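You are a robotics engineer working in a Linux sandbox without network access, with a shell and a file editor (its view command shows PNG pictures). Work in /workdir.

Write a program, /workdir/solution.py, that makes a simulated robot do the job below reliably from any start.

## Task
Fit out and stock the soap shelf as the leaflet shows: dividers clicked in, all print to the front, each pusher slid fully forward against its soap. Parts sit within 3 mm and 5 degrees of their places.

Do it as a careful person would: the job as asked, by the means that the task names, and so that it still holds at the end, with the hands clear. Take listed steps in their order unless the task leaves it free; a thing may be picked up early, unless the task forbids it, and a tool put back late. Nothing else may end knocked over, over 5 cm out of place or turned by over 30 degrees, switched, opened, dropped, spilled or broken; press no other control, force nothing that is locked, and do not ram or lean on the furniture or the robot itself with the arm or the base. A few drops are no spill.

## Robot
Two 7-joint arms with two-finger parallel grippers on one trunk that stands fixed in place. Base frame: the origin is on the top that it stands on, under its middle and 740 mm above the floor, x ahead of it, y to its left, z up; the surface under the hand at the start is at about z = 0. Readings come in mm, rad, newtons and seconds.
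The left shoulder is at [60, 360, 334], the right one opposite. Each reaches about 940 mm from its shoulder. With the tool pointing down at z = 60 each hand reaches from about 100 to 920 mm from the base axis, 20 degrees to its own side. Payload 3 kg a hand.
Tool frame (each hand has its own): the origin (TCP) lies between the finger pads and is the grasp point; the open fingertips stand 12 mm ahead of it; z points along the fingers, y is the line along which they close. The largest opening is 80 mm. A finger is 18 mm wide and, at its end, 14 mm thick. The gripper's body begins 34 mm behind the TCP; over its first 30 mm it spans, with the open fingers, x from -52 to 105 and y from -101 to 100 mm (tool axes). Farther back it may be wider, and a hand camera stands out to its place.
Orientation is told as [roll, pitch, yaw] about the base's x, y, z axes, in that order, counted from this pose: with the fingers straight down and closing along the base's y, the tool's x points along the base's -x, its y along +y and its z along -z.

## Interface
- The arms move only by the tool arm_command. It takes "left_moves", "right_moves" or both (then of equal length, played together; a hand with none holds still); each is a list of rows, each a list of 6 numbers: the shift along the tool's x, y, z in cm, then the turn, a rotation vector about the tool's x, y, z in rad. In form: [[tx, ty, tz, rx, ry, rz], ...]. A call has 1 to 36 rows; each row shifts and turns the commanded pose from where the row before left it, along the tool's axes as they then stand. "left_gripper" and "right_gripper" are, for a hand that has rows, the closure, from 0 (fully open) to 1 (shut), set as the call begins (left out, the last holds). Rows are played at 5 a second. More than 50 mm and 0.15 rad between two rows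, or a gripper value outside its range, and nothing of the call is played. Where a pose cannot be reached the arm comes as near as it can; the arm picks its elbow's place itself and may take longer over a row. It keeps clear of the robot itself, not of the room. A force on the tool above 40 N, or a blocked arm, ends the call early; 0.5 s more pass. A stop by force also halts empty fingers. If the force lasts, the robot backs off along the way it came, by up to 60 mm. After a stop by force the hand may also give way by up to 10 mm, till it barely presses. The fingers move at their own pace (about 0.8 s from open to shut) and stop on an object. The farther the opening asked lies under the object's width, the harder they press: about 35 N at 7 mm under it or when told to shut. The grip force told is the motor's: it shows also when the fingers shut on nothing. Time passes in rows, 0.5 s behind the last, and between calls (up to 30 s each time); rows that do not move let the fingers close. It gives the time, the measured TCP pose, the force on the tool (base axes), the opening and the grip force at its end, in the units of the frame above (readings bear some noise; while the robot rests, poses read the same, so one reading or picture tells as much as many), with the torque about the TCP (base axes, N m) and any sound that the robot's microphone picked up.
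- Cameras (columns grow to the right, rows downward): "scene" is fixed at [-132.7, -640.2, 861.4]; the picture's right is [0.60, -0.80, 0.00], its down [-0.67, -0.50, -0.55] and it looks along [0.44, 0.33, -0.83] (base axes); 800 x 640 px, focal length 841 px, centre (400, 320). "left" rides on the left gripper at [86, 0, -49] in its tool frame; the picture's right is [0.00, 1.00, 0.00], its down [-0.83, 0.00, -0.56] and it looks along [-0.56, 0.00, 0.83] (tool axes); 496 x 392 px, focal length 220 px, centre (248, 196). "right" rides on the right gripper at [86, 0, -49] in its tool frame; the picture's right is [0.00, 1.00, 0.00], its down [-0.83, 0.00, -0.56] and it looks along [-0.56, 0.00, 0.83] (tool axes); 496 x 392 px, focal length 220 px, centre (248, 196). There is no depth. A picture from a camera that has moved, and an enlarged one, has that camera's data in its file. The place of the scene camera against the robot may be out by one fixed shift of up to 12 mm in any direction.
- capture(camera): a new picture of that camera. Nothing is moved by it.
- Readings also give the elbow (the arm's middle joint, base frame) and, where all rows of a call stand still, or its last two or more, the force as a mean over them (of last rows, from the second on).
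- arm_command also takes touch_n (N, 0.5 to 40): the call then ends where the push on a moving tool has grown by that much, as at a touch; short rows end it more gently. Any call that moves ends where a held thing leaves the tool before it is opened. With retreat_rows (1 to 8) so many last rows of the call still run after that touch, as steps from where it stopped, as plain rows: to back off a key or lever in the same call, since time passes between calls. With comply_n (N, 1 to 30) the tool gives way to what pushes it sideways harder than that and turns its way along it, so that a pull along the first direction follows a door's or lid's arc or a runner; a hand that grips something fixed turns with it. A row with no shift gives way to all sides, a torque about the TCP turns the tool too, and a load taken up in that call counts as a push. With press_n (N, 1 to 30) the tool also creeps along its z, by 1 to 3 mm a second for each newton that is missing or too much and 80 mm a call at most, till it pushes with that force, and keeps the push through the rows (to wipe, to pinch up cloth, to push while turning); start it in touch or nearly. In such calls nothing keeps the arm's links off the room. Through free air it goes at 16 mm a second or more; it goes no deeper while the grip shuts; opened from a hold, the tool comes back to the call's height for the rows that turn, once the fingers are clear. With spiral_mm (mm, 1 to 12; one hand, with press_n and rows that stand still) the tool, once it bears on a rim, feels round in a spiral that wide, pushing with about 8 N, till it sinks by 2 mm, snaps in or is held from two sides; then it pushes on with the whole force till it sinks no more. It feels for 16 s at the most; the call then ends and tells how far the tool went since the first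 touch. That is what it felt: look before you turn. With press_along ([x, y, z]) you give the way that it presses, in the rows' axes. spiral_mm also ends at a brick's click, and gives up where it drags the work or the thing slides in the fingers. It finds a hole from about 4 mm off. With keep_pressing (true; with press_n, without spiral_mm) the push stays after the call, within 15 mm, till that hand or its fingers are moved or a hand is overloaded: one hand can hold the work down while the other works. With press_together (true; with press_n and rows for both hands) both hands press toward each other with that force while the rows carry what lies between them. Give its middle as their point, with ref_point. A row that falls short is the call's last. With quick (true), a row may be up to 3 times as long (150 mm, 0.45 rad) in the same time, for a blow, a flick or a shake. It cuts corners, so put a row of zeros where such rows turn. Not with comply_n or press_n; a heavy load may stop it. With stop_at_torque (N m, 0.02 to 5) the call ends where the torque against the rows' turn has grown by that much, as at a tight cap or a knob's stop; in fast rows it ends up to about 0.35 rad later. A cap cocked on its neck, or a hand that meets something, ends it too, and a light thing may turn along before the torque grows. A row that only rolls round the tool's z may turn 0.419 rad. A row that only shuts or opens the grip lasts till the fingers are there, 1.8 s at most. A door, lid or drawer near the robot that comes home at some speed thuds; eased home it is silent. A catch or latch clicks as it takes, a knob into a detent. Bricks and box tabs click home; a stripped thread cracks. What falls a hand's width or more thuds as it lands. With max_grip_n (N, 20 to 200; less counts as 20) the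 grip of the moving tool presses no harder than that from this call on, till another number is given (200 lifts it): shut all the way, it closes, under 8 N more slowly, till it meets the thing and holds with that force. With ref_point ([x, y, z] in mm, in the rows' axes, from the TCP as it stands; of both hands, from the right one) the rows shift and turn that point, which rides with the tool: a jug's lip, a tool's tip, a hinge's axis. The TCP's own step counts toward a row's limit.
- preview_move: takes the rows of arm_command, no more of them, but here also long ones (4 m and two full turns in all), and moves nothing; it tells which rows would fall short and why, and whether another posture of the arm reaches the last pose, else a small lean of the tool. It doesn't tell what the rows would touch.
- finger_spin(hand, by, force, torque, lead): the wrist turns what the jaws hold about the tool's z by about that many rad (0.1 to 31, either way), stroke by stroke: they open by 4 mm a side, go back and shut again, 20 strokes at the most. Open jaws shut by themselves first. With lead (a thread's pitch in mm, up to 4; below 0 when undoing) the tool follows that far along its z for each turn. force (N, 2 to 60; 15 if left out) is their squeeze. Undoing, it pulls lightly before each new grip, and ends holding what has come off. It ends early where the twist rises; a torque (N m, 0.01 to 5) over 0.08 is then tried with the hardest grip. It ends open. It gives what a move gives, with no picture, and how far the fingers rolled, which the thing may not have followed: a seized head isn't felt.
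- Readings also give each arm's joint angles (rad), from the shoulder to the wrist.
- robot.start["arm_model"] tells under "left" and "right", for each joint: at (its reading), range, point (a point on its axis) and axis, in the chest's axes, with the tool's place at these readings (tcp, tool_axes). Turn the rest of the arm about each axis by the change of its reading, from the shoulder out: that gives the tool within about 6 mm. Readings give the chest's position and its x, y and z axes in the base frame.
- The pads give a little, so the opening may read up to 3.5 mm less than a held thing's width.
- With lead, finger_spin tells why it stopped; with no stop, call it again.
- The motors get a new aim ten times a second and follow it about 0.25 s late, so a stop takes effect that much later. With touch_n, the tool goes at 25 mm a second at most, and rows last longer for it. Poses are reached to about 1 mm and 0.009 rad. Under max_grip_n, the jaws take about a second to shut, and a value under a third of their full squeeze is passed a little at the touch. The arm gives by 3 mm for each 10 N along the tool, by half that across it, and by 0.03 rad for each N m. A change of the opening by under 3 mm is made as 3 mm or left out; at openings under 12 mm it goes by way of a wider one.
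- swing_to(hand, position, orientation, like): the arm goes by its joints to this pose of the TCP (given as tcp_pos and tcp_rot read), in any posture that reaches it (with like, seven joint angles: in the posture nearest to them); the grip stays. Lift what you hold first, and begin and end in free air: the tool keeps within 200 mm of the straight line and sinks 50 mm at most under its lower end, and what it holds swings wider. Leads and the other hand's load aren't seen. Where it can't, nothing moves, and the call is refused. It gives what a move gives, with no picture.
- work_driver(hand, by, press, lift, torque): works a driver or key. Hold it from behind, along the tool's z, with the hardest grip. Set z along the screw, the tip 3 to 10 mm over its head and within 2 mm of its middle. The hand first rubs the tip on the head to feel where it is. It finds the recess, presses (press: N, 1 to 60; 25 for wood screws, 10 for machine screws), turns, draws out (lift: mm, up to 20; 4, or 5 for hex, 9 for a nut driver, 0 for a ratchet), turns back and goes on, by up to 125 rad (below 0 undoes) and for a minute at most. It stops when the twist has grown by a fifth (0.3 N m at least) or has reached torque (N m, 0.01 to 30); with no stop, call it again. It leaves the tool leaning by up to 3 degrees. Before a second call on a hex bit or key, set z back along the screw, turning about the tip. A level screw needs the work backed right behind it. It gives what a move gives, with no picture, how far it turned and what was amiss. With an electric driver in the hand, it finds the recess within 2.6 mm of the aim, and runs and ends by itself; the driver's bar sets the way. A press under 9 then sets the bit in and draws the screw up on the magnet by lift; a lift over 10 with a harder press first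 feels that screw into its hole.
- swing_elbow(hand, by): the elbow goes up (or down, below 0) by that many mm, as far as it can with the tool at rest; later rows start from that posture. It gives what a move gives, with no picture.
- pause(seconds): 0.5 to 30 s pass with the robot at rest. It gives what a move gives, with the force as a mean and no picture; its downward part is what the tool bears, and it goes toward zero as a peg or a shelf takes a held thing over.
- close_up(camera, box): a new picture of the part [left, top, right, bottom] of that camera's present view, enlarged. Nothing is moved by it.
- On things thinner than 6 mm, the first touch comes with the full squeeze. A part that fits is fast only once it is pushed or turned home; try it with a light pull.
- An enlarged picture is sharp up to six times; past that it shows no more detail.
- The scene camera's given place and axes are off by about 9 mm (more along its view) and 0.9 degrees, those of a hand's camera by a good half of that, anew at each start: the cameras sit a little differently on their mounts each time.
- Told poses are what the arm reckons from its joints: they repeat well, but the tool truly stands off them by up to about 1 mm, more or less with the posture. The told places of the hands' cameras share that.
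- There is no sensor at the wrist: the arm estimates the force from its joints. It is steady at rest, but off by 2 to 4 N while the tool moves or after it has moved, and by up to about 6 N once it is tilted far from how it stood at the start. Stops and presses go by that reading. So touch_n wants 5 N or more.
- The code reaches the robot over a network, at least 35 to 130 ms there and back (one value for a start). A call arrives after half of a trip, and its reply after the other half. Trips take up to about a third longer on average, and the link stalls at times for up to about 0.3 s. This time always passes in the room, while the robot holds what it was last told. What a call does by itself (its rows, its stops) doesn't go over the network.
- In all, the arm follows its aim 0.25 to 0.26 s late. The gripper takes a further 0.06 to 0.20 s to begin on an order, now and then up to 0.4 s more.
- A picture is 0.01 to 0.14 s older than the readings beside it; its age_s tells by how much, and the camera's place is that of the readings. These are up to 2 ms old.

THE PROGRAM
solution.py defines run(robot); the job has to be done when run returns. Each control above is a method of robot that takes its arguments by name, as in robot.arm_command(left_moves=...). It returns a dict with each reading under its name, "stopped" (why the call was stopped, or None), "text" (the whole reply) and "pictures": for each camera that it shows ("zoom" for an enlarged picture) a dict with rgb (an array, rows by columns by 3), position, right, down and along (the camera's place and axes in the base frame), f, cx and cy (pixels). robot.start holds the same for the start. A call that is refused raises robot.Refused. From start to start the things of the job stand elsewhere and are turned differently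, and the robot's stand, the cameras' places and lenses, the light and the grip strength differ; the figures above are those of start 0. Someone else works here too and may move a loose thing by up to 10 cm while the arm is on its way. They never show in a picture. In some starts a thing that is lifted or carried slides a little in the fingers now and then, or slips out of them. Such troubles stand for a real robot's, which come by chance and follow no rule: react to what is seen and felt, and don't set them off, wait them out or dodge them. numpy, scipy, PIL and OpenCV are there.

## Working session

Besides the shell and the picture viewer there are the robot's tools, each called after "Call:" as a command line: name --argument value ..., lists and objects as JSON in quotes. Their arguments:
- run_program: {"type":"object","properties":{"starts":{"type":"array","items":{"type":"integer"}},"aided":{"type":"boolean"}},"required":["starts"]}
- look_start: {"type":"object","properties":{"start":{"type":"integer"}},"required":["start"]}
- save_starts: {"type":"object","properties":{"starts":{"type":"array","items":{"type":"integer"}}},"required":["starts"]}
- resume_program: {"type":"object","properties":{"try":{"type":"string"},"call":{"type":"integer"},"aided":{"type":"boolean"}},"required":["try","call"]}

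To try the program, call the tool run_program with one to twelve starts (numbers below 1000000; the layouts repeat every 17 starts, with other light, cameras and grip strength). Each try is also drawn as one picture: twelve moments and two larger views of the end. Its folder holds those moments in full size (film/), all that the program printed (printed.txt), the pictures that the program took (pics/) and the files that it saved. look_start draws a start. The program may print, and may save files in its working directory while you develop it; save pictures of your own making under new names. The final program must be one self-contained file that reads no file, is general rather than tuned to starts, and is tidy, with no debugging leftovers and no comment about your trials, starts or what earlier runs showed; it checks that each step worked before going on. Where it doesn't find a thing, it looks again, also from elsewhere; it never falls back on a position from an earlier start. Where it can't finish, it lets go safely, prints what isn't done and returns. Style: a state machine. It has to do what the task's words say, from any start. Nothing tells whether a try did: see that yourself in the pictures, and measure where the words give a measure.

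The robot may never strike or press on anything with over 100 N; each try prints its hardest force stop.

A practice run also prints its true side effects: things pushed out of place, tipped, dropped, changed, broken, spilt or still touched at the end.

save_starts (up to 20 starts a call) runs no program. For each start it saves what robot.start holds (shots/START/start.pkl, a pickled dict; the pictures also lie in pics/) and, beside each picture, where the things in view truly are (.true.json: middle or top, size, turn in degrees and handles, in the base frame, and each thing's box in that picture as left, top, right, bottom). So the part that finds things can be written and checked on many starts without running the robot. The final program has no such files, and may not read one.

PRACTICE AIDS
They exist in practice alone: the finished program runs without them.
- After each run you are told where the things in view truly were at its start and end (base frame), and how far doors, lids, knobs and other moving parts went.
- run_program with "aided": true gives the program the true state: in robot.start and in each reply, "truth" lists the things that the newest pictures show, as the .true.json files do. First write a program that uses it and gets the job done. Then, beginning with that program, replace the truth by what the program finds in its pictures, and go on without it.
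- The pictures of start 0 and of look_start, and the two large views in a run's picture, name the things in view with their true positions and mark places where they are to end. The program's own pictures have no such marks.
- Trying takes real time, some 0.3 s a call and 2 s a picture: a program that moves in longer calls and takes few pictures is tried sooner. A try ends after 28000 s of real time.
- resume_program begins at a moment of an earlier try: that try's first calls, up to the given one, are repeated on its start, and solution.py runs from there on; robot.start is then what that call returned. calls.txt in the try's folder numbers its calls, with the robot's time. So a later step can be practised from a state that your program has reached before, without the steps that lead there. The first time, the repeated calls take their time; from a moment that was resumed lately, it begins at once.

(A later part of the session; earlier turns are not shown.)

```bash
cd /workdir; cat src/00_head.py src/10_geometry.py src/30_shapes.py
```

```text
"""Fit out and stock the soap shelf as its leaflet shows.

Lengths are in mm, poses are 4 x 4 matrices in the base frame. Every thing has its origin in the
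middle of its foot, z up, and its print (if any) on the side that faces its own -x.
"""
import bisect
import collections
import copy
import functools
import itertools

import cv2
import numpy as np
from scipy import ndimage
from scipy.sparse.csgraph import dijkstra
from scipy.spatial.distance import cdist
from scipy.spatial.transform import Rotation


# ---------------------------------------------------------------------------------- geometry

X, Y, Z = np.eye(3)
FINGERS_DOWN = np.diag([-1.0, 1.0, -1.0, 1.0])


def unit(v):
    return v / np.linalg.norm(v, axis=-1, keepdims=True)


def turn(axis, angle):
    """Rotation matrices about a unit axis, for one angle or an array of them."""
    k = np.cross(np.eye(3), axis)
    a = np.asarray(angle, float)[..., None, None]
    return np.eye(3) + np.sin(a) * k + (1 - np.cos(a)) * (k @ k)


def times(matrices, vectors):
    return (matrices @ vectors[..., None])[..., 0]


def frame(x=0.0, y=0.0, z=0.0, yaw=0.0, pitch=0.0, roll=0.0):
    pose = np.eye(4)
    pose[:3, :3] = turn(Z, yaw) @ turn(Y, pitch) @ turn(X, roll)
    pose[:3, 3] = x, y, z
    return pose


def nudge(step):
    """The pose of a shift and a rotation vector."""
    pose = np.eye(4)
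    pose[:3, :3] = cv2.Rodrigues(np.asarray(step[3:6], float))[0]
    pose[:3, 3] = step[:3]
    return pose


def step_of(pose):
    return np.r_[pose[:3, 3], Rotation.from_matrix(pose[:3, :3]).as_rotvec()]


def inverse(pose):
    out = np.eye(4)
    out[:3, :3] = pose[:3, :3].T
    out[:3, 3] = -pose[:3, :3].T @ pose[:3, 3]
    return out


def apply(pose, points):
    return np.asarray(points, float) @ pose[:3, :3].T + pose[:3, 3]


def between(a, b, share):
    pose = a @ nudge(np.r_[0, 0, 0, step_of(inverse(a) @ b)[3:] * share])
    pose[:3, 3] += (b[:3, 3] - a[:3, 3]) * share
    return pose


def raised(pose, dz):
    return frame(z=dz) @ pose


def yaw_of(pose):
    return np.arctan2(pose[1, 0], pose[0, 0])


def angles_of(pose):
    """Roll, pitch and yaw."""
    yaw = yaw_of(pose)
    rest = turn(Z, -yaw) @ pose[:3, :3]
    return [np.arctan2(-rest[1, 2], rest[1, 1]), np.arctan2(-rest[2, 0], rest[0, 0]), yaw]


def on_table(pose):
    return frame(*pose[:2, 3], 0, yaw_of(pose))


def upright(pose):
    return pose[2, 2] > 0.998


def apart(a, b):
    """Distance and angle between two poses."""
    step = step_of(inverse(a) @ b)
    return np.linalg.norm(step[:3]), np.linalg.norm(step[3:])


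def orthonormal(matrix):
    u, _, vt = np.linalg.svd(matrix)
    return u @ vt


def ramp(value, nothing, full):
    return np.clip((value - nothing) / (full - nothing), 0, 1)


class Solids:
    """Blocks (x0, x1, y0, y1, z0, z1), each given with the pose of its frame."""

    def __init__(self, posed_blocks):
        poses = np.array([inverse(pose) for pose, _ in posed_blocks], np.float32)
        blocks = np.array([block for _, block in posed_blocks], np.float32)
        self.rot = poses[:, :3, :3].reshape(-1, 3).T
        self.shift = (poses[:, :3, 3] - (blocks[:, 0::2] + blocks[:, 1::2]) / 2)
        self.half = (blocks[:, 1::2] - blocks[:, 0::2]) / 2

    def local(self, points):
        flat = np.asarray(points, np.float32) @ self.rot
        return flat.reshape(*flat.shape[:-1], len(self.half), 3) + self.shift

    def gaps(self, points):
        """Signed distance of each point from each block."""
        x, y, z = np.moveaxis(abs(self.local(points)) - self.half, -1, 0)
        outside = np.maximum(x, 0) ** 2 + np.maximum(y, 0) ** 2 + np.maximum(z, 0) ** 2
        return np.sqrt(outside) + np.minimum(np.maximum(np.maximum(x, y), z), 0)

    def distance(self, points):
        return self.gaps(points).min(-1)

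    def hide(self, points, eye):
        """Which of the points cannot be seen from the eye."""
        start = self.local(points)
        ray = self.local(eye) - start
        ray[abs(ray) < 1e-6] = 1e-6
        a, b = (0.3 - self.half - start) / ray, (self.half - 0.3 - start) / ray
        enter, leave = np.minimum(a, b).max(-1), np.maximum(a, b).min(-1)
        return ((leave > np.maximum(enter, 0)) & (enter < 1)).any(-1)


# ------------------------------------------------------------------------ the things of the job

FLAVOURS = ('rose', 'lemon', 'ocean')
LANE_Y = {'rose': 66.0, 'lemon': 0.0, 'ocean': -66.0}
DIVIDER_Y = (99.0, 33.0, -33.0, -99.0)
STOP_X, TICKET_X, SIGN_X = -77.3, -116.1, 83.0
LANE_FRONT = -72.0                 # where the first box of a lane stands against the rail
PUSHER_HOME = 50.3                 # the face of a pusher that is drawn back
STORED_Z, SEAT_Z = 4.0, 12.0       # the foot of a part in its holder, and in the shelf
RUNNER_Z, STRIP_Z, RAIL_Z = 16.0, 23.0, 27.0


def outline(x0, x1, y0, y1, z):
    corners = [(x0, y0, z), (x1, y0, z), (x1, y1, z), (x0, y1, z)]
    return list(zip(corners, corners[1:] + corners[:1]))


def opening(x, y, length, width, z):
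    return outline(x - length / 2, x + length / 2, y - width / 2, y + width / 2, z)


def block_edges(x0, x1, y0, y1, z0, z1):
    posts = [((x, y, z0), (x, y, z1)) for x in (x0, x1) for y in (y0, y1)]
    return outline(x0, x1, y0, y1, z0) + outline(x0, x1, y0, y1, z1) + posts


def along_edges(edges, spacing):
    points, ways = [], []
    for a, b in np.array(edges, float):
        count = max(2, int(np.linalg.norm(b - a) / spacing))
        points.append(a + (b - a) * np.linspace(0, 1, count + 2)[1:-1, None])
        ways.append(np.tile(unit(b - a), (count, 1)))
    return np.concatenate(points), np.concatenate(ways)


class Shape:
    """Blocks that fill a thing, and points along the edges by which it is recognised."""

    def __init__(self, blocks, edges=None, spacing=2.0):
        self.blocks = blocks
        self.low = np.min(blocks, 0)[0::2].astype(float)
        self.high = np.max(blocks, 0)[1::2].astype(float)
        self.bounds = np.column_stack([self.low, self.high]).ravel()
        self.height, self.middle = self.high[2], (self.low + self.high) / 2
        self.corners = np.array(list(itertools.product(*self.bounds.reshape(3, 2))))
        every_edge = sum((block_edges(*block) for block in blocks), [])
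        self.hull = along_edges(every_edge, 6.0)[0]
        self.points, self.ways = along_edges(edges or every_edge, spacing)

    def placed(self, pose):
        return [(pose, block) for block in self.blocks]

    def skin(self):
        """Points spread over the faces, and the outward normals scaled by the area of each."""
        pitch, points, normals = np.sqrt(np.sort(self.high - self.low)[1:].prod()) / 8, [], []
        for block, axis, side in itertools.product(self.blocks, range(3), (0, 1)):
            limits = np.reshape(block, (3, 2))
            counts = np.ceil(np.diff(limits)[:, 0] / pitch).astype(int)
            counts[axis] = 1
            axes = [np.linspace(*limits[k], 2 * counts[k] + 1)[1::2] for k in range(3)]
            axes[axis] = [limits[axis, side]]
            area = np.delete(np.diff(limits)[:, 0] / counts, axis).prod()
            points += itertools.product(*axes)
            normals += [np.eye(3)[axis] * area * (2 * side - 1)] * counts.prod()
        return np.float32(points), np.float32(normals)

    def foot(self, pose):
        """The height of the lowest point."""
        return apply(pose, self.hull)[:, 2].min()

    def levelled(self, pose):
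        """The pose with a nearly level face made level, and on the table if it is nearly there."""
        up = max((*pose[:3, :3].T, *-pose[:3, :3].T), key=lambda axis: axis[2])
        if up[2] > 0.998:
            middle = apply(pose, self.middle)
            pose = frame(*middle) @ nudge(np.r_[0, 0, 0, np.cross(up, Z)]) @ frame(*-middle) @ pose
        foot = self.foot(pose)
        return raised(pose, -foot) if foot < 2 else pose

    def flips(self, *axes):
        """The half turns about these axes through the middle, after no turn at all."""
        return [np.eye(4)] + [frame(*self.middle) @ nudge(np.r_[0, 0, 0, np.pi * axis])
                              @ frame(*-self.middle) for axis in axes]

    def balls(self):
        """Small balls (x, y, z, radius) that stand in for the thing while it is carried."""
        axes = [np.linspace(lo + 3, hi - 3, int((hi - lo) / 45) + 2) if hi - lo > 14 else [0.0]
                for lo, hi in zip(self.low, self.high)]
        grid = np.array(list(itertools.product(*axes)))
        grid = grid[Solids(self.placed(np.eye(4))).distance(grid) < 1]
        return np.c_[grid, np.full(len(grid), 4.0)]


class Group:
    """Things that sit in the same holder, to be recognised like one shape."""

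    def __init__(self, things):
        self.members = [(thing.shape, thing.seat) for thing in things]
        self.points = np.concatenate([apply(seat, s.points) for s, seat in self.members])
        self.ways = np.concatenate([s.ways @ seat[:3, :3].T for s, seat in self.members])

    def placed(self, pose):
        return sum((shape.placed(pose @ seat) for shape, seat in self.members), [])


def shelf_shape():
    blocks = [(-94, -72, -112, 112, 0, RAIL_Z), (72, 94, -112, 112, 0, RAIL_Z),
              (-125, -108, -112, 112, 0, STRIP_Z), (-125, 94, -114, 114, 0, SEAT_Z)]
    blocks += [(-72, 72, y + side - 3, y + side + 3, 0, RUNNER_Z)
               for y in LANE_Y.values() for side in (-20, 20)]
    edges = sum((outline(*b[:4], b[5]) for b in blocks[:3]), [])
    edges += opening(SIGN_X, 0, 4.45, 45.2, RAIL_Z)
    for x, y in itertools.product((-83, 83), DIVIDER_Y):
        edges += opening(x, y, 14.8, 12.7, RAIL_Z)
    for y in LANE_Y.values():
        edges += opening(STOP_X, y, 4.3, 45.1, RAIL_Z) + opening(TICKET_X, y, 4.0, 53.5, STRIP_Z)
    return Shape(blocks, edges, 2.5)


def divider_shape():
    pegs = [(x - 7, x + 7, -6, 6, 0, 19) for x in (-83, 83)]
    edges = outline(-82, 82, -1.5, 1.5, 52)[0::2] + sum((block_edges(*p) for p in pegs), [])
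    edges += [((x, y, 19), (x, y, 44)) for x in (-90, 90) for y in (-1.5, 1.5)]
    return Shape([(-90, 90, -1.5, 1.5, 15, 52), (-72, 72, -1.5, 1.5, 2, 16)] + pegs, edges, 1.5)


def plate_shape(width, height):
    """A plate with softened edges. Seen edge-on, only its corners tell where it is: they count most."""
    block = (-1.5, 1.5, -width / 2, width / 2, 0, height)
    corners = [((-0.8, y, z), (0.8, y, z)) for y in (0.27 - width / 2, width / 2 - 0.27)
               for z in (0.27, height - 0.27)]
    return Shape([block], [e for e in block_edges(*block) if e[0][0] == e[1][0]] + 5 * corners, 1.0)


def sign_shape():
    stem, bar = (-1.5, 1.5, -22, 22, 0, 103), (-1.5, 1.5, -100, 100, 103, 155)
    return Shape([stem, bar])


SHELF = shelf_shape()
DIVIDER = divider_shape()
SIGN = sign_shape()
STOP = plate_shape(44, 46)
TICKET = plate_shape(52, 33)
BOX = Shape([(-16, 16, -29, 29, 0, 88)], block_edges(-15.75, 15.75, -28.75, 28.75, 0.25, 87.75))
PUSHER = Shape([(0, 3.7, -19.8, 19.8, 0, 69.5), (3.7, 19, -5.8, 5.8, 0, 61.5)])
HOLDER = Shape([(-115, 115, -36, 36, 0, 16)])
RACK = Shape([(-95, -72, -70, 70, 0, 12), (72, 95, -70, 70, 0, 12), (-72, 72, -70, 70, 0, STORED_Z)])
STAND = Shape([(-30, 30, -50, 50, 0, 30)])
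LEAFLET = Shape([(0, 4, -210, 210, 0, 297)], spacing=6.0)
LEAFLET_SEAT = frame(z=8, pitch=np.radians(30))
POST = Shape([(-46, 46, -46, 46, 0, 85), (-120, 78, -29, 29, 85, 105)])
BOOM = Shape([(-20, 20, -20, 20, 0, 1100)], spacing=500)
TABLE = frame(), (-300, 800, -900, 900, -50, 0)
ARM_BASE = Shape([(-154, 66, -88, 88, 0, 70), (-100, 58, -58, 58, 70, 140),
                  (-56, 56, -56, 56, 140, 240)])


@functools.lru_cache(maxsize=200)
def hand_shape(width, camera=True):
    blocks = [(-21, 21, -101, 101, -58, -34), (-32, 32, -101, 101, -100, -58),
              (-52, -28, -17, 17, -86, -44)]
    if camera:
        blocks += [(75, 111, -24, 24, -88, -47.5), (30, 76, -14, 14, -88, -62)]
    for side in (1, -1):
        blocks.append((-9, 9, *sorted(side * (width / 2 + np.array([0, 14]))), -12, 12))
        blocks.append((-12, 12, *sorted(side * (width / 2 + np.array([3, 26]))), -34, -12))
    return Shape(blocks, spacing=50.0)


def hand_balls(width):
    balls = [(0, y, -66, 32) for y in (-72, -36, 0, 36, 72)]
    balls += [(91, 0, -67, 31), (52, 0, -75, 22), (-36, 0, -66, 24), (-15, -60, -135, 28)]
    for side in (1, -1):
        balls += [(0, side * (width / 2 + 7), 1, 13), (0, side * (width / 2 + 14), -22, 16)]
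    return np.array(balls, float)


class Thing:
    """Something with a shape. It sits on the table, or in a host: a holder, the shelf or a hand."""

    def __init__(self, name, shape, seat, host=None, flavour=None):
        self.name, self.shape, self.flavour = name, shape, flavour
        self.seat, self.host = seat, host
        self.flips = shape.flips()     # the turns by which its pose may still be mistaken
        self.last_seen = []            # where it was before it went missing

    @property
    def pose(self):
        return self.seat if self.host is None else self.host.pose @ self.seat

    def held(self):
        return self.host is not None and not isinstance(self.host, Thing)

    def stands(self):
        """Whether its place is known and it is not in a hand."""
        return self.seat is not None and not self.held() and (self.host is None or self.host.stands())

    def put(self, pose, host):
        self.seat, self.host = pose if host is None else inverse(host.pose) @ pose, host

    def middle(self):
        return apply(self.pose, self.shape.middle)

    def corners(self, margin):
        """The corners of a box that is so much larger than the thing."""
        corners = self.shape.corners
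        return apply(self.pose, corners + margin * np.sign(corners - self.shape.middle))


def unseen(x0, x1, y0, y1, height):
    """A part of the table that the arms keep out of, up to some height."""
    return Thing('unseen', Shape([(x0, x1, y0, y1, 0, height)], spacing=500), frame())


def blocks_of(things):
    return sum((thing.shape.placed(thing.pose) for thing in things), [])


def gap(shape, poses, posed_shapes):
    """The least gap between a shape, at any of these poses, and other shapes."""
    solids = Solids(sum((other.placed(pose) for other, pose in posed_shapes), []))
    edges = np.concatenate([apply(pose, other.hull) for other, pose in posed_shapes])
    own, least = Solids(shape.placed(np.eye(4))), np.inf
    for pose in poses:
        local = apply(inverse(pose), edges)
        local = local[((local > shape.low - 15) & (local < shape.high + 15)).all(1)]
        least = min(least, solids.distance(apply(pose, shape.hull)).min(),
                    own.distance(local).min(initial=np.inf))
    return least
```

```bash
cd /workdir; cat src/40_vision.py
```

```text
# ------------------------------------------------------------------------------------ vision

BEARINGS = np.arange(8) * np.pi / 8
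TABLE_TINT = np.array([0.08, -0.2, 0.0], np.float32)
PAINTS = {   # from log(red / green), log(blue / green) and log brightness against the table
    'green': lambda u, v, l: ramp(u, -0.08, -0.16) * ramp(u, -0.5, -0.4) * ramp(v, -0.3, -0.45),
    'lemon': lambda u, v, l: (ramp(v, -0.5, -0.8) * ramp(u, -0.03, 0.04)
                              * ramp(u + 0.085 * v, 0.15, 0.09)),
    'rose': lambda u, v, l: ramp(u, 0.15, 0.3) * ramp(v, -0.15, -0.05),
    'ocean': lambda u, v, l: ramp(v - u, 0.42, 0.58),
    'orange': lambda u, v, l: ramp(u, 0.42, 0.55) * ramp(v, -0.42, -0.52),
    'red': lambda u, v, l: ramp(u, 0.4, 0.6) * ramp(v, -0.55, -0.45) * ramp(v, -0.08, -0.17),
    'white': lambda u, v, l: ramp(np.hypot(u + 0.02, v - 0.03), 0.2, 0.13) * ramp(l, -0.6, -0.4),
    'pale': lambda u, v, l: ramp(np.hypot(u, v + 0.03), 0.3, 0.2) * ramp(l, -1.0, -0.8),
    'slate': lambda u, v, l: (ramp(l, -0.15, -0.35) * ramp(v - u - 0.2 * l, -0.1, 0.0)
                              * ramp(v - u, 0.6, 0.45)),
    'dark': lambda u, v, l: ramp(l, -0.4, -0.7) * ramp(v - u, -0.3, -0.15) * ramp(v - u, 0.6, 0.45),
}


def log_colours(rgb):
    a = np.log(cv2.GaussianBlur(rgb.astype(np.float32), (0, 0), 0.9) + 6)
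    return np.dstack([a[..., 0] - a[..., 1], a[..., 2] - a[..., 1], a.mean(2)])


def sample(image, pixels):
    """Values of an image at an array of pixel positions."""
    flat = pixels.reshape(-1, 2).astype(np.float32)
    padded = np.resize(flat, (len(flat) // 4096 + 1, 4096, 2))
    values = cv2.remap(image, padded, None, cv2.INTER_LINEAR, borderMode=cv2.BORDER_REPLICATE)
    return values.reshape(-1, *image.shape[2:])[:len(flat)].reshape(
        pixels.shape[:-1] + image.shape[2:])


class Camera:
    """What is learnt about one hand camera: its seat on the hand and how it renders the table."""

    def __init__(self, picture):
        self.f, self.size = picture['f'], np.array(picture['rgb'].shape[1::-1])
        self.drawn = frame(86.0, 0.0, -49.0, pitch=-0.5975) @ frame(yaw=np.pi / 2)
        self.mount = self.drawn.copy()
        self.table = None

    def window(self, tool, points):
        """The smallest part of the present view, in its own proportions, that holds the points."""
        local = apply(inverse(tool @ self.mount), points)
        pixels = local[:, :2] / np.maximum(local[:, 2:], 1) * self.f + self.size / 2
        low, high = (np.clip(p, 0, self.size) for p in (pixels.min(0) - 8, pixels.max(0) + 8))
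        half = self.size / 2 * np.clip(((high - low) / self.size).max(), 1 / 6, 1)
        middle = np.clip((low + high) / 2, half, self.size - half)
        return [int(round(p)) for p in (*(middle - half), *(middle + half))]


class View:
    """One picture of a hand camera, with the pose of the hand and what stood in its way."""

    def __init__(self, picture, camera, tool_position, hands):
        self.camera, self.rgb, self.hands = camera, picture['rgb'], hands
        axes = orthonormal(np.column_stack([picture['right'], picture['down'], picture['along']]))
        self.tool = np.eye(4)
        self.tool[:3, :3], self.tool[:3, 3] = axes @ camera.drawn[:3, :3].T, tool_position
        self.f = picture['f']
        self.centre = np.array([picture['cx'], picture['cy']]) - 0.5
        self.size = np.array(self.rgb.shape[1::-1])
        self.cache = {}

    @property
    def pose(self):
        return self.tool @ self.camera.mount

    def project(self, points):
        """Pixels of points, and whether they lie within the picture."""
        local = apply(inverse(self.pose), points)
        depth = np.maximum(local[..., 2:], 1e-3)
        pixels = local[..., :2] / depth * self.f + self.centre
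        return pixels, ((pixels > 3) & (pixels < self.size - 4) & (depth > 15)).all(-1)

    def sees(self, points, blocks=()):
        pixels, inside = self.project(points)
        inside[inside] = ~Solids(self.hands + list(blocks)).hide(points[inside], self.pose[:3, 3])
        return pixels, inside

    def cue(self, name):
        """A picture of how much each pixel looks like a paint, or one derived from the colours."""
        if name not in self.cache:
            self.cache[name] = self.make_cue(name)
        return self.cache[name]

    def make_cue(self, name):
        if name == 'soft':
            return np.sqrt(cv2.GaussianBlur(self.rgb.astype(np.float32), (0, 0), 0.7) + 4)
        if name == 'edges':
            gx, gy = (cv2.Sobel(self.cue('soft'), -1, *d) / 8 for d in ((1, 0), (0, 1)))
            slopes = [gx * np.float32(np.cos(a)) + gy * np.float32(np.sin(a)) for a in BEARINGS]
            strength = np.sqrt([cv2.transform(s * s, np.ones((1, 3))) for s in slopes])
            return np.tanh(np.maximum(strength - 0.5 * np.roll(strength, 4, 0), 0) / 0.4)
        if name == 'tint':
            return log_colours(self.rgb) - self.camera.table + TABLE_TINT
        if name == 'open':
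            v, u = np.mgrid[:self.size[1]:8, :self.size[0]:8]
            rays = np.dstack([(np.dstack([u, v]) - self.centre) / self.f, np.ones(u.shape)])
            hidden = Solids(self.hands).hide(apply(self.pose, rays * 300), self.pose[:3, 3])
            hidden = cv2.resize(np.float32(hidden), tuple(map(int, self.size)))
            return np.float32(cv2.dilate(hidden, np.ones((9, 9))) == 0)
        if name == 'ridge':
            light = np.ascontiguousarray(self.cue('tint')[..., 2])
            peak = cv2.morphologyEx(light, cv2.MORPH_TOPHAT, np.ones((7, 7)))
            return ramp(peak, 0.05, 0.2) * self.cue('white') * ramp(light, -0.1, 0.1)
        if name == 'patches':
            slope = sum(cv2.Sobel(self.cue('soft'), -1, *d) ** 2 for d in ((1, 0), (0, 1))).sum(2)
            return ndimage.label(slope < max(2.5, 7 * np.median(slope)))[0]
        if name.startswith('whole '):
            paint = self.cue(name[6:])
            closed = cv2.morphologyEx(paint, cv2.MORPH_CLOSE, np.ones((5, 5)))
            return np.maximum(closed, np.float32(ndimage.binary_fill_holes(closed > 0.4)))
        if name == 'flavour':
            return np.maximum.reduce([self.cue(paint) for paint in FLAVOURS])
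        return np.float32(PAINTS[name](*np.moveaxis(self.cue('tint'), -1, 0)))

    def render(self, blocks):
        """For each pixel the depth of the nearest of the blocks, and its number (-1 for none)."""
        depth, number = np.full(self.size[::-1], 1e4, np.float32), np.full(self.size[::-1], -1)
        for k, (pose, block) in enumerate(blocks):
            seat = inverse(self.pose) @ pose
            corners = apply(seat, list(itertools.product(*np.reshape(block, (3, 2)))))
            pixels = corners[:, :2] / np.maximum(corners[:, 2:], 1) * self.f + self.centre
            (u0, v0), (u1, v1) = np.clip([pixels.min(0), pixels.max(0) + 2], 0, self.size).astype(int)
            if corners[:, 2].max() > 1 and u0 < u1 and v0 < v1:
                u, v = ((np.arange(a, b, dtype=np.float32) - np.float32(c)) / np.float32(self.f)
                        for a, b, c in zip((u0, v0), (u1, v1), self.centre))
                enter, leave = 0, depth[v0:v1, u0:u1]
                for axis, eye, limits in zip(np.float32(seat[:3, :3].T), inverse(seat)[:3, 3],
                                             np.reshape(block, (3, 2))):
                    ray = axis[0] * u + axis[1] * v[:, None] + (axis[2] + np.float32(1e-6))
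                    a, b = (np.float32(limit - eye) / ray for limit in limits)
                    enter, leave = np.maximum(enter, np.minimum(a, b)), np.minimum(leave, np.maximum(a, b))
                hit = enter < leave
                depth[v0:v1, u0:u1][hit], number[v0:v1, u0:u1][hit] = enter[hit], k
        return depth, number

    def edges_near(self, tolerance):
        """For each bearing, a picture of the edges across it, widened by so many pixels."""
        size = 2 * int(tolerance) + 1
        return np.array([cv2.blur(cv2.dilate(layer, np.ones((size, size), np.uint8)), (size, size))
                         for layer in self.cue('edges')])

    def learn_table(self):
        """Take the table's colour from a wide view of it."""
        points = np.mgrid[100:500:10, -600:600:10, 0:1].reshape(3, -1).T.astype(float)
        pixels, seen = self.sees(points)
        self.camera.table = np.median(sample(log_colours(self.rgb), pixels[seen]), 0)


class Ground:
    """A grid over a part of the table, in which upright things are looked for."""

    def __init__(self, x0, x1, y0, y1, cell):
        self.cell = cell
        self.xy = np.moveaxis(np.mgrid[x0:x1:cell, y0:y1:cell], 0, -1).astype(float)

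    def column(self, views, cue, heights):
        """How well each cell could carry a column of that look, judged by all the views."""
        layers = []
        for z in heights:
            points = np.dstack([self.xy, np.full(self.xy.shape[:2], z)])
            total, count = np.zeros((2, *self.xy.shape[:2]), np.float32)
            for view in views:
                pixels, inside = view.project(points)
                clear = sample(view.cue('open'), pixels[inside])
                total[inside] += clear * sample(view.cue(cue), pixels[inside])
                count[inside] += clear
            layers.append(total / np.maximum(count, 1))
        return (np.min(layers, 0) + np.mean(layers, 0)) / 2

    def stencil(self, rectangles, yaw, rim):
        """Weights that reward a footprint and punish the rim around it."""
        reach = int((np.hypot(*abs(np.array(rectangles)).reshape(-1, 2, 2).max((0, 2))) + rim)
                    / self.cell) + 2
        xy = np.moveaxis(np.mgrid[-reach:reach + 1, -reach:reach + 1], 0, -1) * self.cell
        x, y = np.moveaxis(xy @ turn(Z, yaw)[:2, :2], -1, 0)
        out = np.min([np.maximum(np.maximum(x0 - x, x - x1), np.maximum(y0 - y, y - y1))
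                      for x0, x1, y0, y1 in rectangles], 0)
        inner = ramp(out, self.cell / 2, -self.cell / 2)
        outer = ramp(out, rim / 3, rim / 2) * ramp(out, rim + self.cell, rim)
        return np.float32(inner / inner.sum() - outer / outer.sum())

    def spots(self, footprints, rim, yaws, count, spacing, allowed=None):
        """The places, as (score, pose), where footprints (column, rectangles) fit best."""
        best, best_yaw = np.full(self.xy.shape[:2], -1.0), np.zeros(self.xy.shape[:2])
        for yaw in yaws:
            score = np.mean([cv2.filter2D(column, -1, self.stencil(rectangles, yaw, rim),
                                          borderType=cv2.BORDER_CONSTANT)
                             for column, rectangles in footprints], 0)
            best_yaw[score > best] = yaw
            best = np.maximum(best, score)
        if allowed is not None:
            best[~allowed] = -1
        found = []
        for _ in range(count):
            cell = np.unravel_index(best.argmax(), best.shape)
            found.append((best[cell], frame(*self.xy[cell], 0, best_yaw[cell])))
            best[np.linalg.norm(self.xy - self.xy[cell], axis=-1) < spacing] = -1
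        return found

    def clear_of(self, blocks, margin, z=20):
        points = np.dstack([self.xy, np.full(self.xy.shape[:2], z)])
        return Solids(blocks).distance(points) > margin


class Trace:
    """The edge points of a shape that one view can see, and the picture's edges across them."""

    def __init__(self, view, shape, pose, blocks, pivot):
        self.view, self.seat = view, inverse(view.pose) @ pose
        pixels, seen = view.sees(apply(pose, shape.points), shape.placed(pose) + blocks)
        self.points, self.pixels = shape.points[seen], pixels[seen]
        self.kind = abs(shape.ways[seen]).argmax(1)
        local = apply(self.seat, self.points)
        slope = local[:, :2] / local[:, 2:]
        way = shape.ways[seen] @ self.seat[:3, :3].T
        self.along = unit(way[:, :2] - slope * way[:, 2:] + 1e-9)
        self.across = self.along[:, ::-1] * (-1, 1)
        pull = np.c_[self.across, -(self.across * slope).sum(1)] @ self.seat[:3, :3]
        pull *= view.f / local[:, 2:]
        self.levers = self.points - pivot
        self.jacobian = np.c_[pull, np.cross(self.levers, pull)]

    def worth(self, chosen, changes, edges):
        """How much edge the chosen points meet after each of many changes of the pose."""
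        levers = self.levers[chosen]
        motion = np.concatenate([np.tile(np.eye(3)[:, None], (1, len(levers), 1)),
                                 np.cross(np.eye(3)[:, None], levers)]) @ self.seat[:3, :3].T
        local = np.float32(apply(self.seat, self.points[chosen])) + (
            np.float32(changes) @ np.float32(motion).reshape(6, -1)).reshape(len(changes), -1, 3)
        scale = np.float32(self.view.f) / np.maximum(local[..., 2], 1)
        u, v = (np.clip(local[..., k] * scale + (self.view.centre[k] + 0.5), 0,
                        self.view.size[k] - 1).astype(int) for k in (0, 1))
        bearing = np.arctan2(self.across[chosen, 1], self.across[chosen, 0])
        return edges[np.rint(bearing / BEARINGS[1]).astype(int) % 8, v, u]

    def nearest(self, reach):
        """Offset in pixels of the likeliest edge from each point, and whether there is one."""
        offsets = np.arange(-reach - 2, reach + 2.25, 0.5)
        line = self.pixels[:, None] + offsets[:, None] * self.across[:, None]
        values = sum(sample(self.view.cue('soft'), line + k * self.along[:, None])
                     for k in (-1.5, 0, 1.5)) / 3
        strength = np.linalg.norm(values[:, 4:] - values[:, :-4], axis=2) / 2
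        offsets, middle = offsets[3:-3], strength[:, 1:-1]
        peaks = middle * ((middle >= strength[:, 2:]) & (middle >= strength[:, :-2]))
        best = (np.sqrt(peaks) * np.exp(-(offsets / reach) ** 2)).argmax(1)
        a, b, c = (strength[np.arange(len(best)), best + k] for k in range(3))
        fine = np.clip((a - c) / np.minimum(2 * (a - 2 * b + c), -1e-6), -1, 1)
        return offsets[best] + fine / 2, peaks[np.arange(len(best)), best] > 0.12


def fair_weights(traces):
    """Weights of the edge points by which the short edges count about as much as the long ones."""
    kind = np.concatenate([t.kind for t in traces])
    weights = 1 / (np.bincount(kind)[kind] + 0.1 * len(kind))
    return weights / weights.sum()


def robust_step(jacobian, error, spread, drift, floor=0.3):
    """The change that explains the errors best while the whole change stays within the spread."""
    step = np.zeros(len(spread))
    for _ in range(5):
        rest = error - jacobian @ step
        noise = max(floor, 1.5 * np.median(abs(rest)))
        weight = 1 / (1 + (rest / noise / 2) ** 2) ** 2 / (3 * noise) ** 2
        normal = jacobian.T @ (jacobian * weight[:, None]) + np.diag(1 / spread ** 2)
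        step = np.linalg.solve(normal, jacobian.T @ (weight * error) - drift / spread ** 2)
    return step


class Fit:
    """The pose near a guess at which a shape's edges lie on those of the pictures.

    The spread tells how far off the guess may be: three shifts and three turns in the shape's
    axes, about the pivot. Support is the share of visible edge points that found their edge.
    """

    def __init__(self, views, shape, guess, spread, blocks=(), pivot=(0, 0, 0)):
        self.views, self.shape, self.guess = views, shape, guess
        self.blocks, self.pivot = list(blocks), np.array(pivot, float)
        self.spread = np.maximum(np.array(spread, float), 1e-5)
        self.change, self.support, self.marks = np.zeros(6), 0.0, []
        self.visible = sum(len(trace.points) for trace in self.traces())
        if self.visible:
            self.search()
            for reach in (3, 2, 2):
                self.refine(reach)

    @property
    def pose(self):
        return self.guess @ frame(*self.pivot) @ nudge(self.change) @ frame(*-self.pivot)

    def traces(self):
        traces = [Trace(v, self.shape, self.pose, self.blocks, self.pivot) for v in self.views]
        traces = [t for t in traces if len(t.points)]
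        return traces if sum(len(t.points) for t in traces) > 12 else []

    def search(self):
        """Try many poses within the spread, keeping the best while the tolerance narrows."""
        random, traces = np.random.default_rng(0), self.traces()
        swings = [np.percentile(np.linalg.norm(t.jacobian * self.spread, axis=1), 80) for t in traces]
        weights = fair_weights(traces)
        drawn = np.bincount(random.choice(len(weights), 400, p=weights), minlength=len(weights))
        drawn = np.split(drawn, np.cumsum([len(t.points) for t in traces]))
        tries = random.uniform(-1, 1, (1500, 6)) * self.spread
        tries[0] = 0
        scan = np.linspace(-1, 1, 81)[:, None] * self.spread
        for share in (1 / 8, 1 / 16, 1 / 32, 1 / 64, 1 / 128):
            score = -0.5 * ((tries / self.spread) ** 2).sum(1)
            for trace, swing, count in zip(traces, swings, drawn):
                if count.any():
                    edges = trace.view.edges_near(min(swing * share + 0.5, 20))
                    score += trace.worth(count > 0, tries, edges) @ count[count > 0]
            best = tries[np.argsort(-score)[:20]]
            if max(swings) * share < 0.5:
                break
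            near = best.repeat(40, 0) + random.normal(0, share, (800, 6)) * self.spread
            lines = [np.where(np.arange(6) == axis, scan, best[0]) for axis in range(6)]
            tries = np.clip(np.concatenate([best, near, *lines]), -self.spread, self.spread)
        self.change = best[0]

    def refine(self, reach):
        traces = self.traces()
        found = [t.nearest(reach) for t in traces]
        if sum(good.sum() for _, good in found) < 8:
            self.support = 0.0
            return
        self.marks = [(t.view, t.points[good], t.across[good],
                       t.pixels[good] + offset[good, None] * t.across[good])
                      for t, (offset, good) in zip(traces, found)]
        jacobian = np.concatenate([t.jacobian for t in traces])
        offset, good = (np.concatenate(part) for part in zip(*found))
        step = robust_step(jacobian[good], offset[good], self.spread / 2, self.change)
        self.change += step
        self.support = fair_weights(traces) @ (good & (abs(offset - jacobian @ step) < 1.3))


def calibrate(camera, shelf, marks):
    """Settle the camera's seat and the shelf's pose on edge marks from several hand poses."""
    spread = np.array([5, 5, 12, 0.01, 0.01, 0.01, 30, 30, 0.3, 0.2])

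    def errors(x):
        camera.mount = camera.drawn @ nudge(x[:6])
        pose = shelf @ frame(*x[6:])
        return np.concatenate([((pixels - view.project(apply(pose, points))[0]) * across).sum(1)
                               for view, points, across, pixels in marks])

    x = np.r_[step_of(inverse(camera.drawn) @ camera.mount), 0, 0, -shelf[2, 3], 0]
    shelf, x[8] = raised(shelf, -shelf[2, 3]), 0
    for _ in range(3):
        error = errors(x)
        jacobian = np.column_stack([(error - errors(x + d)) / 1e-4 for d in np.eye(10) * 1e-4])
        x += robust_step(jacobian / 3, error / 3, spread, x, floor=0.6)
    camera.mount = camera.drawn @ nudge(x[:6])
    return shelf @ frame(*x[6:])


FRONT = frame(pitch=-np.pi / 2)
PRINTS = {   # the middle of the telling part of the print, facing along z, and its half sizes
    BOX: (frame(z=BOX.height), 9, 23),
    TICKET: (frame(-1.5, -13, 22) @ FRONT, 8, 10.5),
    SIGN: (frame(-1.5, 0, 129) @ FRONT, 11, 80),
}


def word_picture(flavour):
    ink = np.zeros((80, 400), np.uint8)
    cv2.putText(ink, flavour.upper(), (10, 60), cv2.FONT_HERSHEY_DUPLEX, 2, 255, 7)
    left, top, width, height = cv2.boundingRect(ink)
    word = np.float32(ink[top:top + height, left:left + width]) * (-1 if flavour == 'lemon' else 1)
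    return cv2.GaussianBlur(cv2.resize(word, (68, 15), interpolation=cv2.INTER_AREA), (0, 0), 0.9)


def read_print(views, part, pose, blocks):
    """How well the pictures show a part's print as it would be at this pose; NaN if out of sight.

    A box is known by the name on its top, a ticket by its white label, the sign by its letters.
    """
    middle, height, width = PRINTS[part.shape]
    face, scores = pose @ middle, []
    x, y = np.mgrid[height:-height:-0.5, width:-width:-0.5]
    points = apply(face, np.dstack([x, y, 0 * x]))
    for view in views:
        slant = unit(view.pose[:3, 3] - face[:3, 3]) @ face[:3, 2]
        if slant > 0.3 and view.sees(points[::5, ::5].reshape(-1, 3), blocks)[1].mean() > 0.8:
            pixels = view.project(points)[0]
            if part.shape is BOX:
                lid = sample(view.cue('soft').sum(2), pixels)
                scores.append(cv2.matchTemplate(lid, word_picture(part.flavour),
                                                cv2.TM_CCOEFF_NORMED).max())
            else:
                pale = sample(view.cue('pale'), pixels).mean()
                scores.append(min(1.0, pale * (3 if part.shape is SIGN else 1.3)))
    return max(scores, default=np.nan)
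```

```bash
cd /workdir; cat src/60_scene.py src/68_crew.py
```

```text
# ------------------------------------------------------------------------ what stands where

FACING_ROBOT = np.radians(np.arange(-60, 61, 2))
ANY_WAY = np.radians(np.arange(-90, 90, 10))
STORED_LOOKS = {DIVIDER: ('ridge', (56,)), STOP: ('dark', (22, 34, 46)),
                TICKET: ('flavour', (22, 33)), SIGN: ('red', (112, 130, 150))}


class Scene:
    """All that is known of the things on the table, and how they are found in pictures."""

    def __init__(self):
        self.shelf = Thing('shelf', SHELF, None)
        self.leaflet = Thing('leaflet', LEAFLET, None)
        self.rack = Thing('rack', RACK, None)
        self.holder = Thing('holder', HOLDER, None)
        self.stand = Thing('stand', STAND, None)
        self.pushers = [Thing(f'{f} pusher', PUSHER, frame(PUSHER_HOME, y, RUNNER_Z), self.shelf, f)
                        for f, y in LANE_Y.items()]
        self.boxes = [Thing(f'{f} soap', BOX, None, None, f) for f in FLAVOURS * 2]
        self.parts = self.boxes + [Thing('sign', SIGN, frame(z=STORED_Z), self.stand)]
        self.parts += [Thing('divider', DIVIDER, frame(0, y, STORED_Z), self.rack)
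                       for y in (-54, -18, 18, 54)]
        self.parts += [Thing('front stop', STOP, frame(x, 0, STORED_Z), self.holder)
                       for x in (20, 60, 100)]
        self.parts += [Thing('ticket', TICKET, frame(x, 0, STORED_Z), self.holder)
                       for x in (-100, -60, -20)]
        self.fixtures = [Thing('post', POST, frame()), Thing('boom', BOOM, frame(z=105, pitch=-0.227)),
                         Thing('wall', Shape([(0, 50, -900, 900, 0, 900)], spacing=500), frame(740))]
        self.fixtures += [Thing('arm base', ARM_BASE, frame(60, y)) for y in (360, -360)]

    def things(self, *without):
        """The things whose place is known and that no hand holds."""
        every = [self.shelf, self.leaflet, self.rack, self.holder, self.stand]
        every += self.fixtures + self.pushers + self.parts
        return [t for t in every if t not in without and t.host not in without and t.stands()]

    def contents(self, host):
        return [part for part in self.parts if part.host is host]

    def near(self, pose, *without):
        """Blocks of the things that may hide something at this pose."""
        held = [part for part in self.parts if part.held() and part not in without]
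        return blocks_of(t for t in self.things(*without) + held
                         if np.linalg.norm(t.pose[:2, 3] - pose[:2, 3]) < 350)

    def vacant(self, ground, *without):
        """The cells of the ground that other things do not take up."""
        taken = [(t.pose, t.shape.bounds + (0, 0, 0, 0, -50, 50)) for t in self.things(*without)
                 if t.host is None and t.name not in ('post', 'boom', 'leaflet')]
        if self.leaflet.stands():
            taken.append((self.leaflet.pose @ inverse(LEAFLET_SEAT), (0, 400, -210, 210, 0, 50)))
        return ground.clear_of(taken, 8)

    def best_fit(self, views, shape, spots, spread, blocks_without, least):
        fits = [(score, Fit(views, shape, pose, spread, self.near(pose, *blocks_without)))
                for score, pose in spots]
        DEV.log('   candidates', [(round(float(s), 2), round(float(f.support), 2), f.pose[:2, 3].round()) for s, f in fits])  # dev
        fits = [(score + fit.support, fit) for score, fit in fits
                if score > least and fit.support > 0.5]
        return max(fits, key=lambda entry: entry[0])[1].pose if fits else None

    def find_shelf(self, views, ground):
        strip = ground.column(views, 'green', [STRIP_Z]), [(-124.5, -108.5, -112, 112)]
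        score, pose = ground.spots([strip], 12, FACING_ROBOT, 1, 60)[0]
        fits = [Fit([view], SHELF, pose, (20, 25, 9, 0.02, 0.02, 0.06),
                    blocks_of(self.pushers + self.contents(self.shelf)) if self.shelf.stands() else [])
                for view in views]
        fit = max(fits, key=lambda fit: fit.support * min(fit.visible, 400))
        DEV.log('   shelf', round(score, 2), round(fit.support, 2), fit.visible)  # dev
        if score > 0.2 and fit.support > 0.7 and fit.visible > 120:
            return on_table(fit.pose)
        return None

    def find_leaflet(self, views, ground):
        behind = ground.xy[..., 0] > self.shelf.pose[0, 3] + 100
        foot = ground.column(views, 'whole white', [8]), [(0, 20, -210, 210)]
        spots = ground.spots([foot], 24, FACING_ROBOT[15:-15], 4, 60, behind)
        return self.best_fit(views, LEAFLET, [(s, pose @ LEAFLET_SEAT) for s, pose in spots],
                             (10, 35, 4, 0, 0.02, 0.04), [self.leaflet], 0.3)

    def find_holder(self, holder, views, ground):
        """The rack, the holder or the stand, by the parts that are still in it."""
        contents, footprints = self.contents(holder), []
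        for shape, (cue, heights) in STORED_LOOKS.items():
            top = np.add(max(shape.blocks, key=lambda block: block[5])[:4], (-1, 1, -1, 1))
            tops = [top + part.seat[:2, 3].repeat(2) for part in contents if part.shape is shape]
            if tops:
                footprints.append((ground.column(views, cue, heights), tops))
        spots = ground.spots(footprints, 14, FACING_ROBOT, 3, 15, self.vacant(ground, holder))
        along = {RACK: (20, 6), HOLDER: (6, 10), STAND: (6, 25)}[holder.shape]
        return self.best_fit(views, Group(contents), spots, (*along, 0, 0, 0, 0.06), [holder], 0.15)

    def find_box(self, box, views, ground):
        column = ground.column(views, 'whole ' + box.flavour, (10, 44, 80))
        spots = ground.spots([(column, [BOX.bounds[:4]])], 10, ANY_WAY, 2, 25,
                             self.vacant(ground, box))
        return self.best_fit(views, BOX, spots, (7, 7, 0, 0, 0, 0.3), [box], 0.3)

    def find(self, thing, views, ground):
        """Look for a thing that stands on the table, and note its pose if it is there."""
        if thing.shape is BOX:
            pose = self.find_box(thing, views, ground)
        elif thing in (self.rack, self.holder, self.stand):
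            pose = self.find_holder(thing, views, ground)
        else:
            pose = (self.find_shelf if thing is self.shelf else self.find_leaflet)(views, ground)
        DEV.found(thing, pose)  # dev
        if pose is not None:
            thing.put(pose, None)
            if thing.shape is BOX:
                thing.flips = BOX.flips(Z)
                self.orient(thing, views)
        return pose is not None

    def orient(self, part, views):
        """Of the poses that look alike in outline, keep those that the print allows."""
        if len(part.flips) > 1:
            blocks = self.near(part.pose, part)
            scores = np.array([read_print(views, part, part.pose @ flip, blocks)
                               for flip in part.flips])
            order = np.argsort(-np.nan_to_num(scores, nan=0.3), kind='stable')
            if scores[order[0]] > 0.45 and not scores[order[1]] > scores[order[0]] - 0.18:
                order = order[:1]
            elif np.isnan(scores).any():
                order = [k for k in order if not scores[k] < 0.3]
            DEV.log('   orient', part.name, scores, order)  # dev
            first = part.flips[order[0]]
            part.seat = part.seat @ first
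            part.flips = [inverse(first) @ part.flips[k] for k in order]

    def lose(self, part, *also_at):
        part.last_seen = [part.pose, *also_at]
        part.seat = part.host = None

    def lost(self):
        return [part for part in self.parts if part.seat is None]

    def hunt(self, part, views, around, reach):
        """Look for a part in any attitude, and note its pose if it is there."""
        pose = Hunt(views, part, self.things(part)).run(around, reach, part.last_seen)
        if pose is None:
            return False
        pose = part.shape.levelled(pose)
        part.put(pose, None)
        flips = part.shape.flips(*((Z,) if part.shape in (DIVIDER, SIGN) else (X, Y, Z)))
        flips.sort(key=lambda flip: -np.trace((pose @ flip)[:3, :3].T @ part.last_seen[-1][:3, :3]))
        part.seat = pose @ flips[0]
        part.flips = [inverse(flips[0]) @ flip for flip in flips[:4 if part.shape in PRINTS else 1]]
        self.orient(part, views)
        DEV.found(part, part.pose)  # dev
        return True

    def sight(self, host, views, spread):
        """Correct the pose of the shelf or of a holder, and give it as seen; None if it isn't there.

        A shelf whose own edges are hidden is known by its dividers, or else taken to be unmoved.
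        """
        contents, blocks = self.contents(host), self.near(host.pose, host)
        if host is self.shelf:
            blocks += blocks_of(self.pushers + contents)
            dividers = [part for part in contents if part.shape is DIVIDER]
            fit = Fit(views, SHELF, host.pose, spread, blocks)
            if fit.visible < 150 and dividers:
                fit = Fit(views, Group(dividers), host.pose, spread, blocks + blocks_of([host]))
            if fit.visible < 100:
                DEV.log('   shelf hidden')  # dev
                return host.pose
        else:
            fit = Fit(views, Group(contents), host.pose, spread, blocks + blocks_of([host]))
        DEV.fit(host.name, fit)  # dev
        if fit.support < 0.6:
            return None
        host.seat = on_table(fit.pose)
        return fit.pose

    def pose_of(self, part, views, shift, turn_by):
        """The pose near the known one at which a resting part is seen; None if it isn't there."""
        vertical = abs(part.pose[2, :3])
        spread = np.r_[shift + (1 - shift) * vertical, 0.03 + (turn_by - 0.03) * vertical]
        fit = Fit(views, part.shape, part.pose, spread, self.near(part.pose, part), part.shape.middle)
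        DEV.fit('resting ' + part.name, fit)  # dev
        return part.shape.levelled(fit.pose) if fit.support > 0.5 else None

    def sight_part(self, part, views, shift, turn_by):
        """Correct the pose of a part that rests by itself, and tell whether it is there."""
        pose = self.pose_of(part, views, shift, turn_by)
        if pose is not None:
            part.put(pose, None)
            self.orient(part, views)
        return pose is not None

    def pose_in_air(self, part, guess, views, shift):
        """The pose of a held part as the other hand's camera sees it."""
        fit = Fit(views, part.shape, guess, np.repeat((shift, shift / 50), 3),
                  self.near(guess, part), part.shape.middle)
        DEV.fit('offered ' + part.name, fit)  # dev
        if fit.support < 0.5:
            raise Trouble(f'the {part.name} is not seen in the hand')
        return fit.pose

    def sight_load(self, part, views, first=False):
        """Correct the seat of a part in the hand, between whose fingers it may have slid."""
        closing = abs(part.seat[1, :3])
        still, slid = (Fit(views, part.shape, part.pose,
                           np.r_[0.7 + shift * (1 - closing), 0.015 + tilt * closing],
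                           self.near(part.pose, part), inverse(part.seat)[:3, 3])
                       for shift, tilt in ((1.5, 0), (12, 0.3)))
        DEV.held(part)  # dev
        DEV.fit('held ' + part.name, still)  # dev
        if slid.support > still.support + 0.05 or still.support < 0.6: DEV.fit('wide ' + part.name, slid)  # dev
        if slid.support > max(0.75, still.support + 0.2):
            DEV.log('   SLID')  # dev
            part.put(slid.pose, part.host)
        elif first and part.shape in (BOX, STOP, TICKET) and still.support > 0.7:
            part.put(still.pose, part.host)
        self.orient(part, views)

    def calibrate(self, camera, views):
        """Settle a camera's seat and the shelf's pose on views of it; tell whether they were enough."""
        spread = np.array([28, 28, 28, 0.03, 0.03, 0.04])
        for share, least in ((1, 0.6), (0.3, 0.7), (0.1, 0.8), (0.1, 0.8)):
            fits = [Fit([view], SHELF, self.shelf.pose, spread * share, blocks_of(self.pushers))
                    for view in views]
            DEV.log('  supports', [round(float(f.support), 2) for f in fits])  # dev
            marks = [mark for fit in fits if fit.support > least for mark in fit.marks]
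            if len(marks) < 3:
                return False
            self.shelf.seat = calibrate(camera, self.shelf.pose, marks)
        DEV.log('calibrated', step_of(inverse(camera.drawn) @ camera.mount) * (1, 1, 1, 1e3, 1e3, 1e3), step_of(self.shelf.pose))  # dev
        return True

    def gone(self, part, views):
        """Whether the pictures show the place where a part should be, but not the part."""
        fit = Fit(views, part.shape, part.pose, (4, 4, 2, 0.06, 0.06, 0.08),
                  self.near(part.pose, part), part.shape.middle)
        DEV.fit('review ' + part.name, fit, len(views) == 1 or fit.support < 0.5)  # dev
        return fit.visible > 0.3 * len(part.shape.points) and fit.support < 0.5

    def review(self, views, around, reach, just_found=None):
        """Bring the things near a point up to date. Parts that have left their pose become lost."""
        def within(thing):
            return np.linalg.norm(thing.pose[:2, 3] - around[:2]) < reach

        for host in filter(within, (self.shelf, self.rack, self.holder, self.stand)):
            if host is self.shelf or self.contents(host):
                if self.sight(host, views, (10, 10, 1, 0, 0, 0.08)) is None:
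                    x, y = host.pose[:2, 3]
                    self.find(host, views, Ground(x - 300, x + 300, y - 300, y + 300, 3.0))
        loose = [part for part in self.parts if part.stands() and part is not just_found
                 and (part.shape, part.host) != (DIVIDER, self.shelf)]
        for part in [part for part in loose if within(part) and self.gone(part, views)]:
            self.lose(part)

    def name_tickets(self, views):
        """Give each ticket in the holder the flavour whose colour it shows."""
        tickets = [part for part in self.contents(self.holder) if part.shape is TICKET]
        face = np.mgrid[-1.6:2:3.2, -24:25:4, 16:33:4].reshape(3, -1).T
        share = np.zeros((len(tickets), len(FLAVOURS)))
        for (k, ticket), view in itertools.product(enumerate(tickets), views):
            pixels, seen = view.sees(apply(ticket.pose, face), self.near(ticket.pose))
            share[k] += [sample(view.cue(flavour), pixels)[seen].sum() for flavour in FLAVOURS]
        best = max(itertools.permutations(range(3)), key=lambda order: share[range(3), order].sum())
        DEV.log('   tickets', share.round(), best)  # dev
        for ticket, k in zip(tickets, best):
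            ticket.flavour, ticket.name = FLAVOURS[k], FLAVOURS[k] + ' ticket'


# ------------------------------------------------------------------------ both arms together

OUTLOOKS = (((430, 390, 0.6), (430, 100, 0.6)), ((400, 480, 0.2), (330, 200, 0.15)),
            ((260, 330, -0.1), (540, 20, 0.75)))


class Crew:
    """The two arms among the things: how they get about, meet and look round."""

    def __init__(self, robot):
        self.arms = left, right = Arm(robot, 'left'), Arm(robot, 'right')
        left.other, right.other = right, left
        self.scene = Scene()
        self.unseen = [unseen(0, 440, -700, 700, 165), unseen(440, 740, -700, 700, 275)]

    def obstacles(self, *without):
        return self.scene.things(*without) + self.unseen

    def go(self, arm, path):
        """Bring the tool to the end of a path, in a posture from which rows can follow it back."""
        things = self.obstacles()
        postures, costs = Space(arm, things, arm.balls()).postures(path)
        costs = costs + 0.4 * np.linalg.norm(postures - arm.q, axis=1)
        for _ in range(4):
            if np.isfinite(costs).any():
                q = postures[costs.argmin()]
                if arm.travel(things, q, path[-1]) and (len(path) == 1 or arm.can_follow(path[-2::-1])):
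                    return True
                costs[abs(postures - q).max(1) < 0.3] = np.inf
        return False

    def park(self, arm, busy_at=frame(400)):
        """Send an arm to rest; after the other one, should that be in its way."""
        def rests(one):
            q = one.rest_for(busy_at)
            return abs(one.q - q).max() < 0.2 or one.travel(self.obstacles(), q, one.chain.tool_pose(q))

        if not (rests(arm) or rests(arm.other) and rests(arm)):
            raise Trouble(f'the {arm.side} arm finds no way to its rest')

    def visit(self, arm, poses):
        """Go to the first of these poses that the arm reaches with ease."""
        space = Space(arm, self.obstacles(), arm.balls())
        return any((space.postures([pose])[1] < 2.5).any() and self.go(arm, [pose]) for pose in poses)

    def back_off(self):
        """Take the hands apart if they are together, and up if they are among the things."""
        for arm in sorted(self.arms, key=lambda arm: arm.load is not None):
            if not arm.load and apart(arm.pose, arm.other.pose)[0] < 190:
                arm.glide(behind(arm.pose, 90), 15)
            lowest = Space(arm, self.obstacles(), arm.balls()).lowest(arm.q[None])[0]
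            if lowest < SAFE_Z - 15:
                arm.glide(above(arm.pose, min(30, SAFE_Z - lowest)), 8)
                arm.glide(raised(arm.pose, max(0, SAFE_Z - lowest - 30)), 20)

    def meet(self, giver, tools):
        """Hold the load out, and bring the other hand behind one of these tool poses on it."""
        for q, pose, tool in meetings(giver, tools, self.obstacles())[:4]:
            self.park(giver.other, pose)
            if (giver.travel(self.obstacles(), q, pose)
                    and self.go(giver.other, path_from(giver.load.pose @ tool, 110, behind))):
                return True
        return False

    def look_over(self, outlooks):
        """Views of the whole table."""
        views = []
        for arm in sorted(self.arms, key=lambda arm: -arm.outward * arm.pose[1, 3]):
            self.park(arm)
        for arm in (arm for arm in self.arms if not arm.load):
            for x, y, pitch in outlooks:
                if self.go(arm, [frame(x, y * arm.outward, 480, pitch=pitch) @ FINGERS_DOWN]):
                    views += arm.look_widely()
            if arm.camera.table is None:
                arm.look().learn_table()
            self.park(arm)
        return views

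    def look_round(self, point, distance, corners=None):
        """Views of a point from all sides, whole or enlarged to some corners."""
        views, yaws = [], [2.4, 0.8, -0.8, -2.4]
        for arm in sorted(self.arms, key=lambda arm: -arm.outward * point[1]):
            if not arm.load and len(views) < 3:
                self.park(arm.other, frame(*point))
                for yaw in sorted(yaws, key=lambda yaw: yaw * np.sign(yaw_of(arm.pose @ FINGERS_DOWN)),
                                  reverse=True):
                    poses = [viewpoint(point, distance + more, yaw + swerve, lean)
                             for lean in (-15, 0, 20) for more in (0, 70) for swerve in (0, 0.4, -0.4)]
                    if self.visit(arm, poses):
                        views.append(arm.look(corners))
                        yaws.remove(yaw)
        DEV.views('round%04d' % DEV.count, views)  # dev
        return views
```

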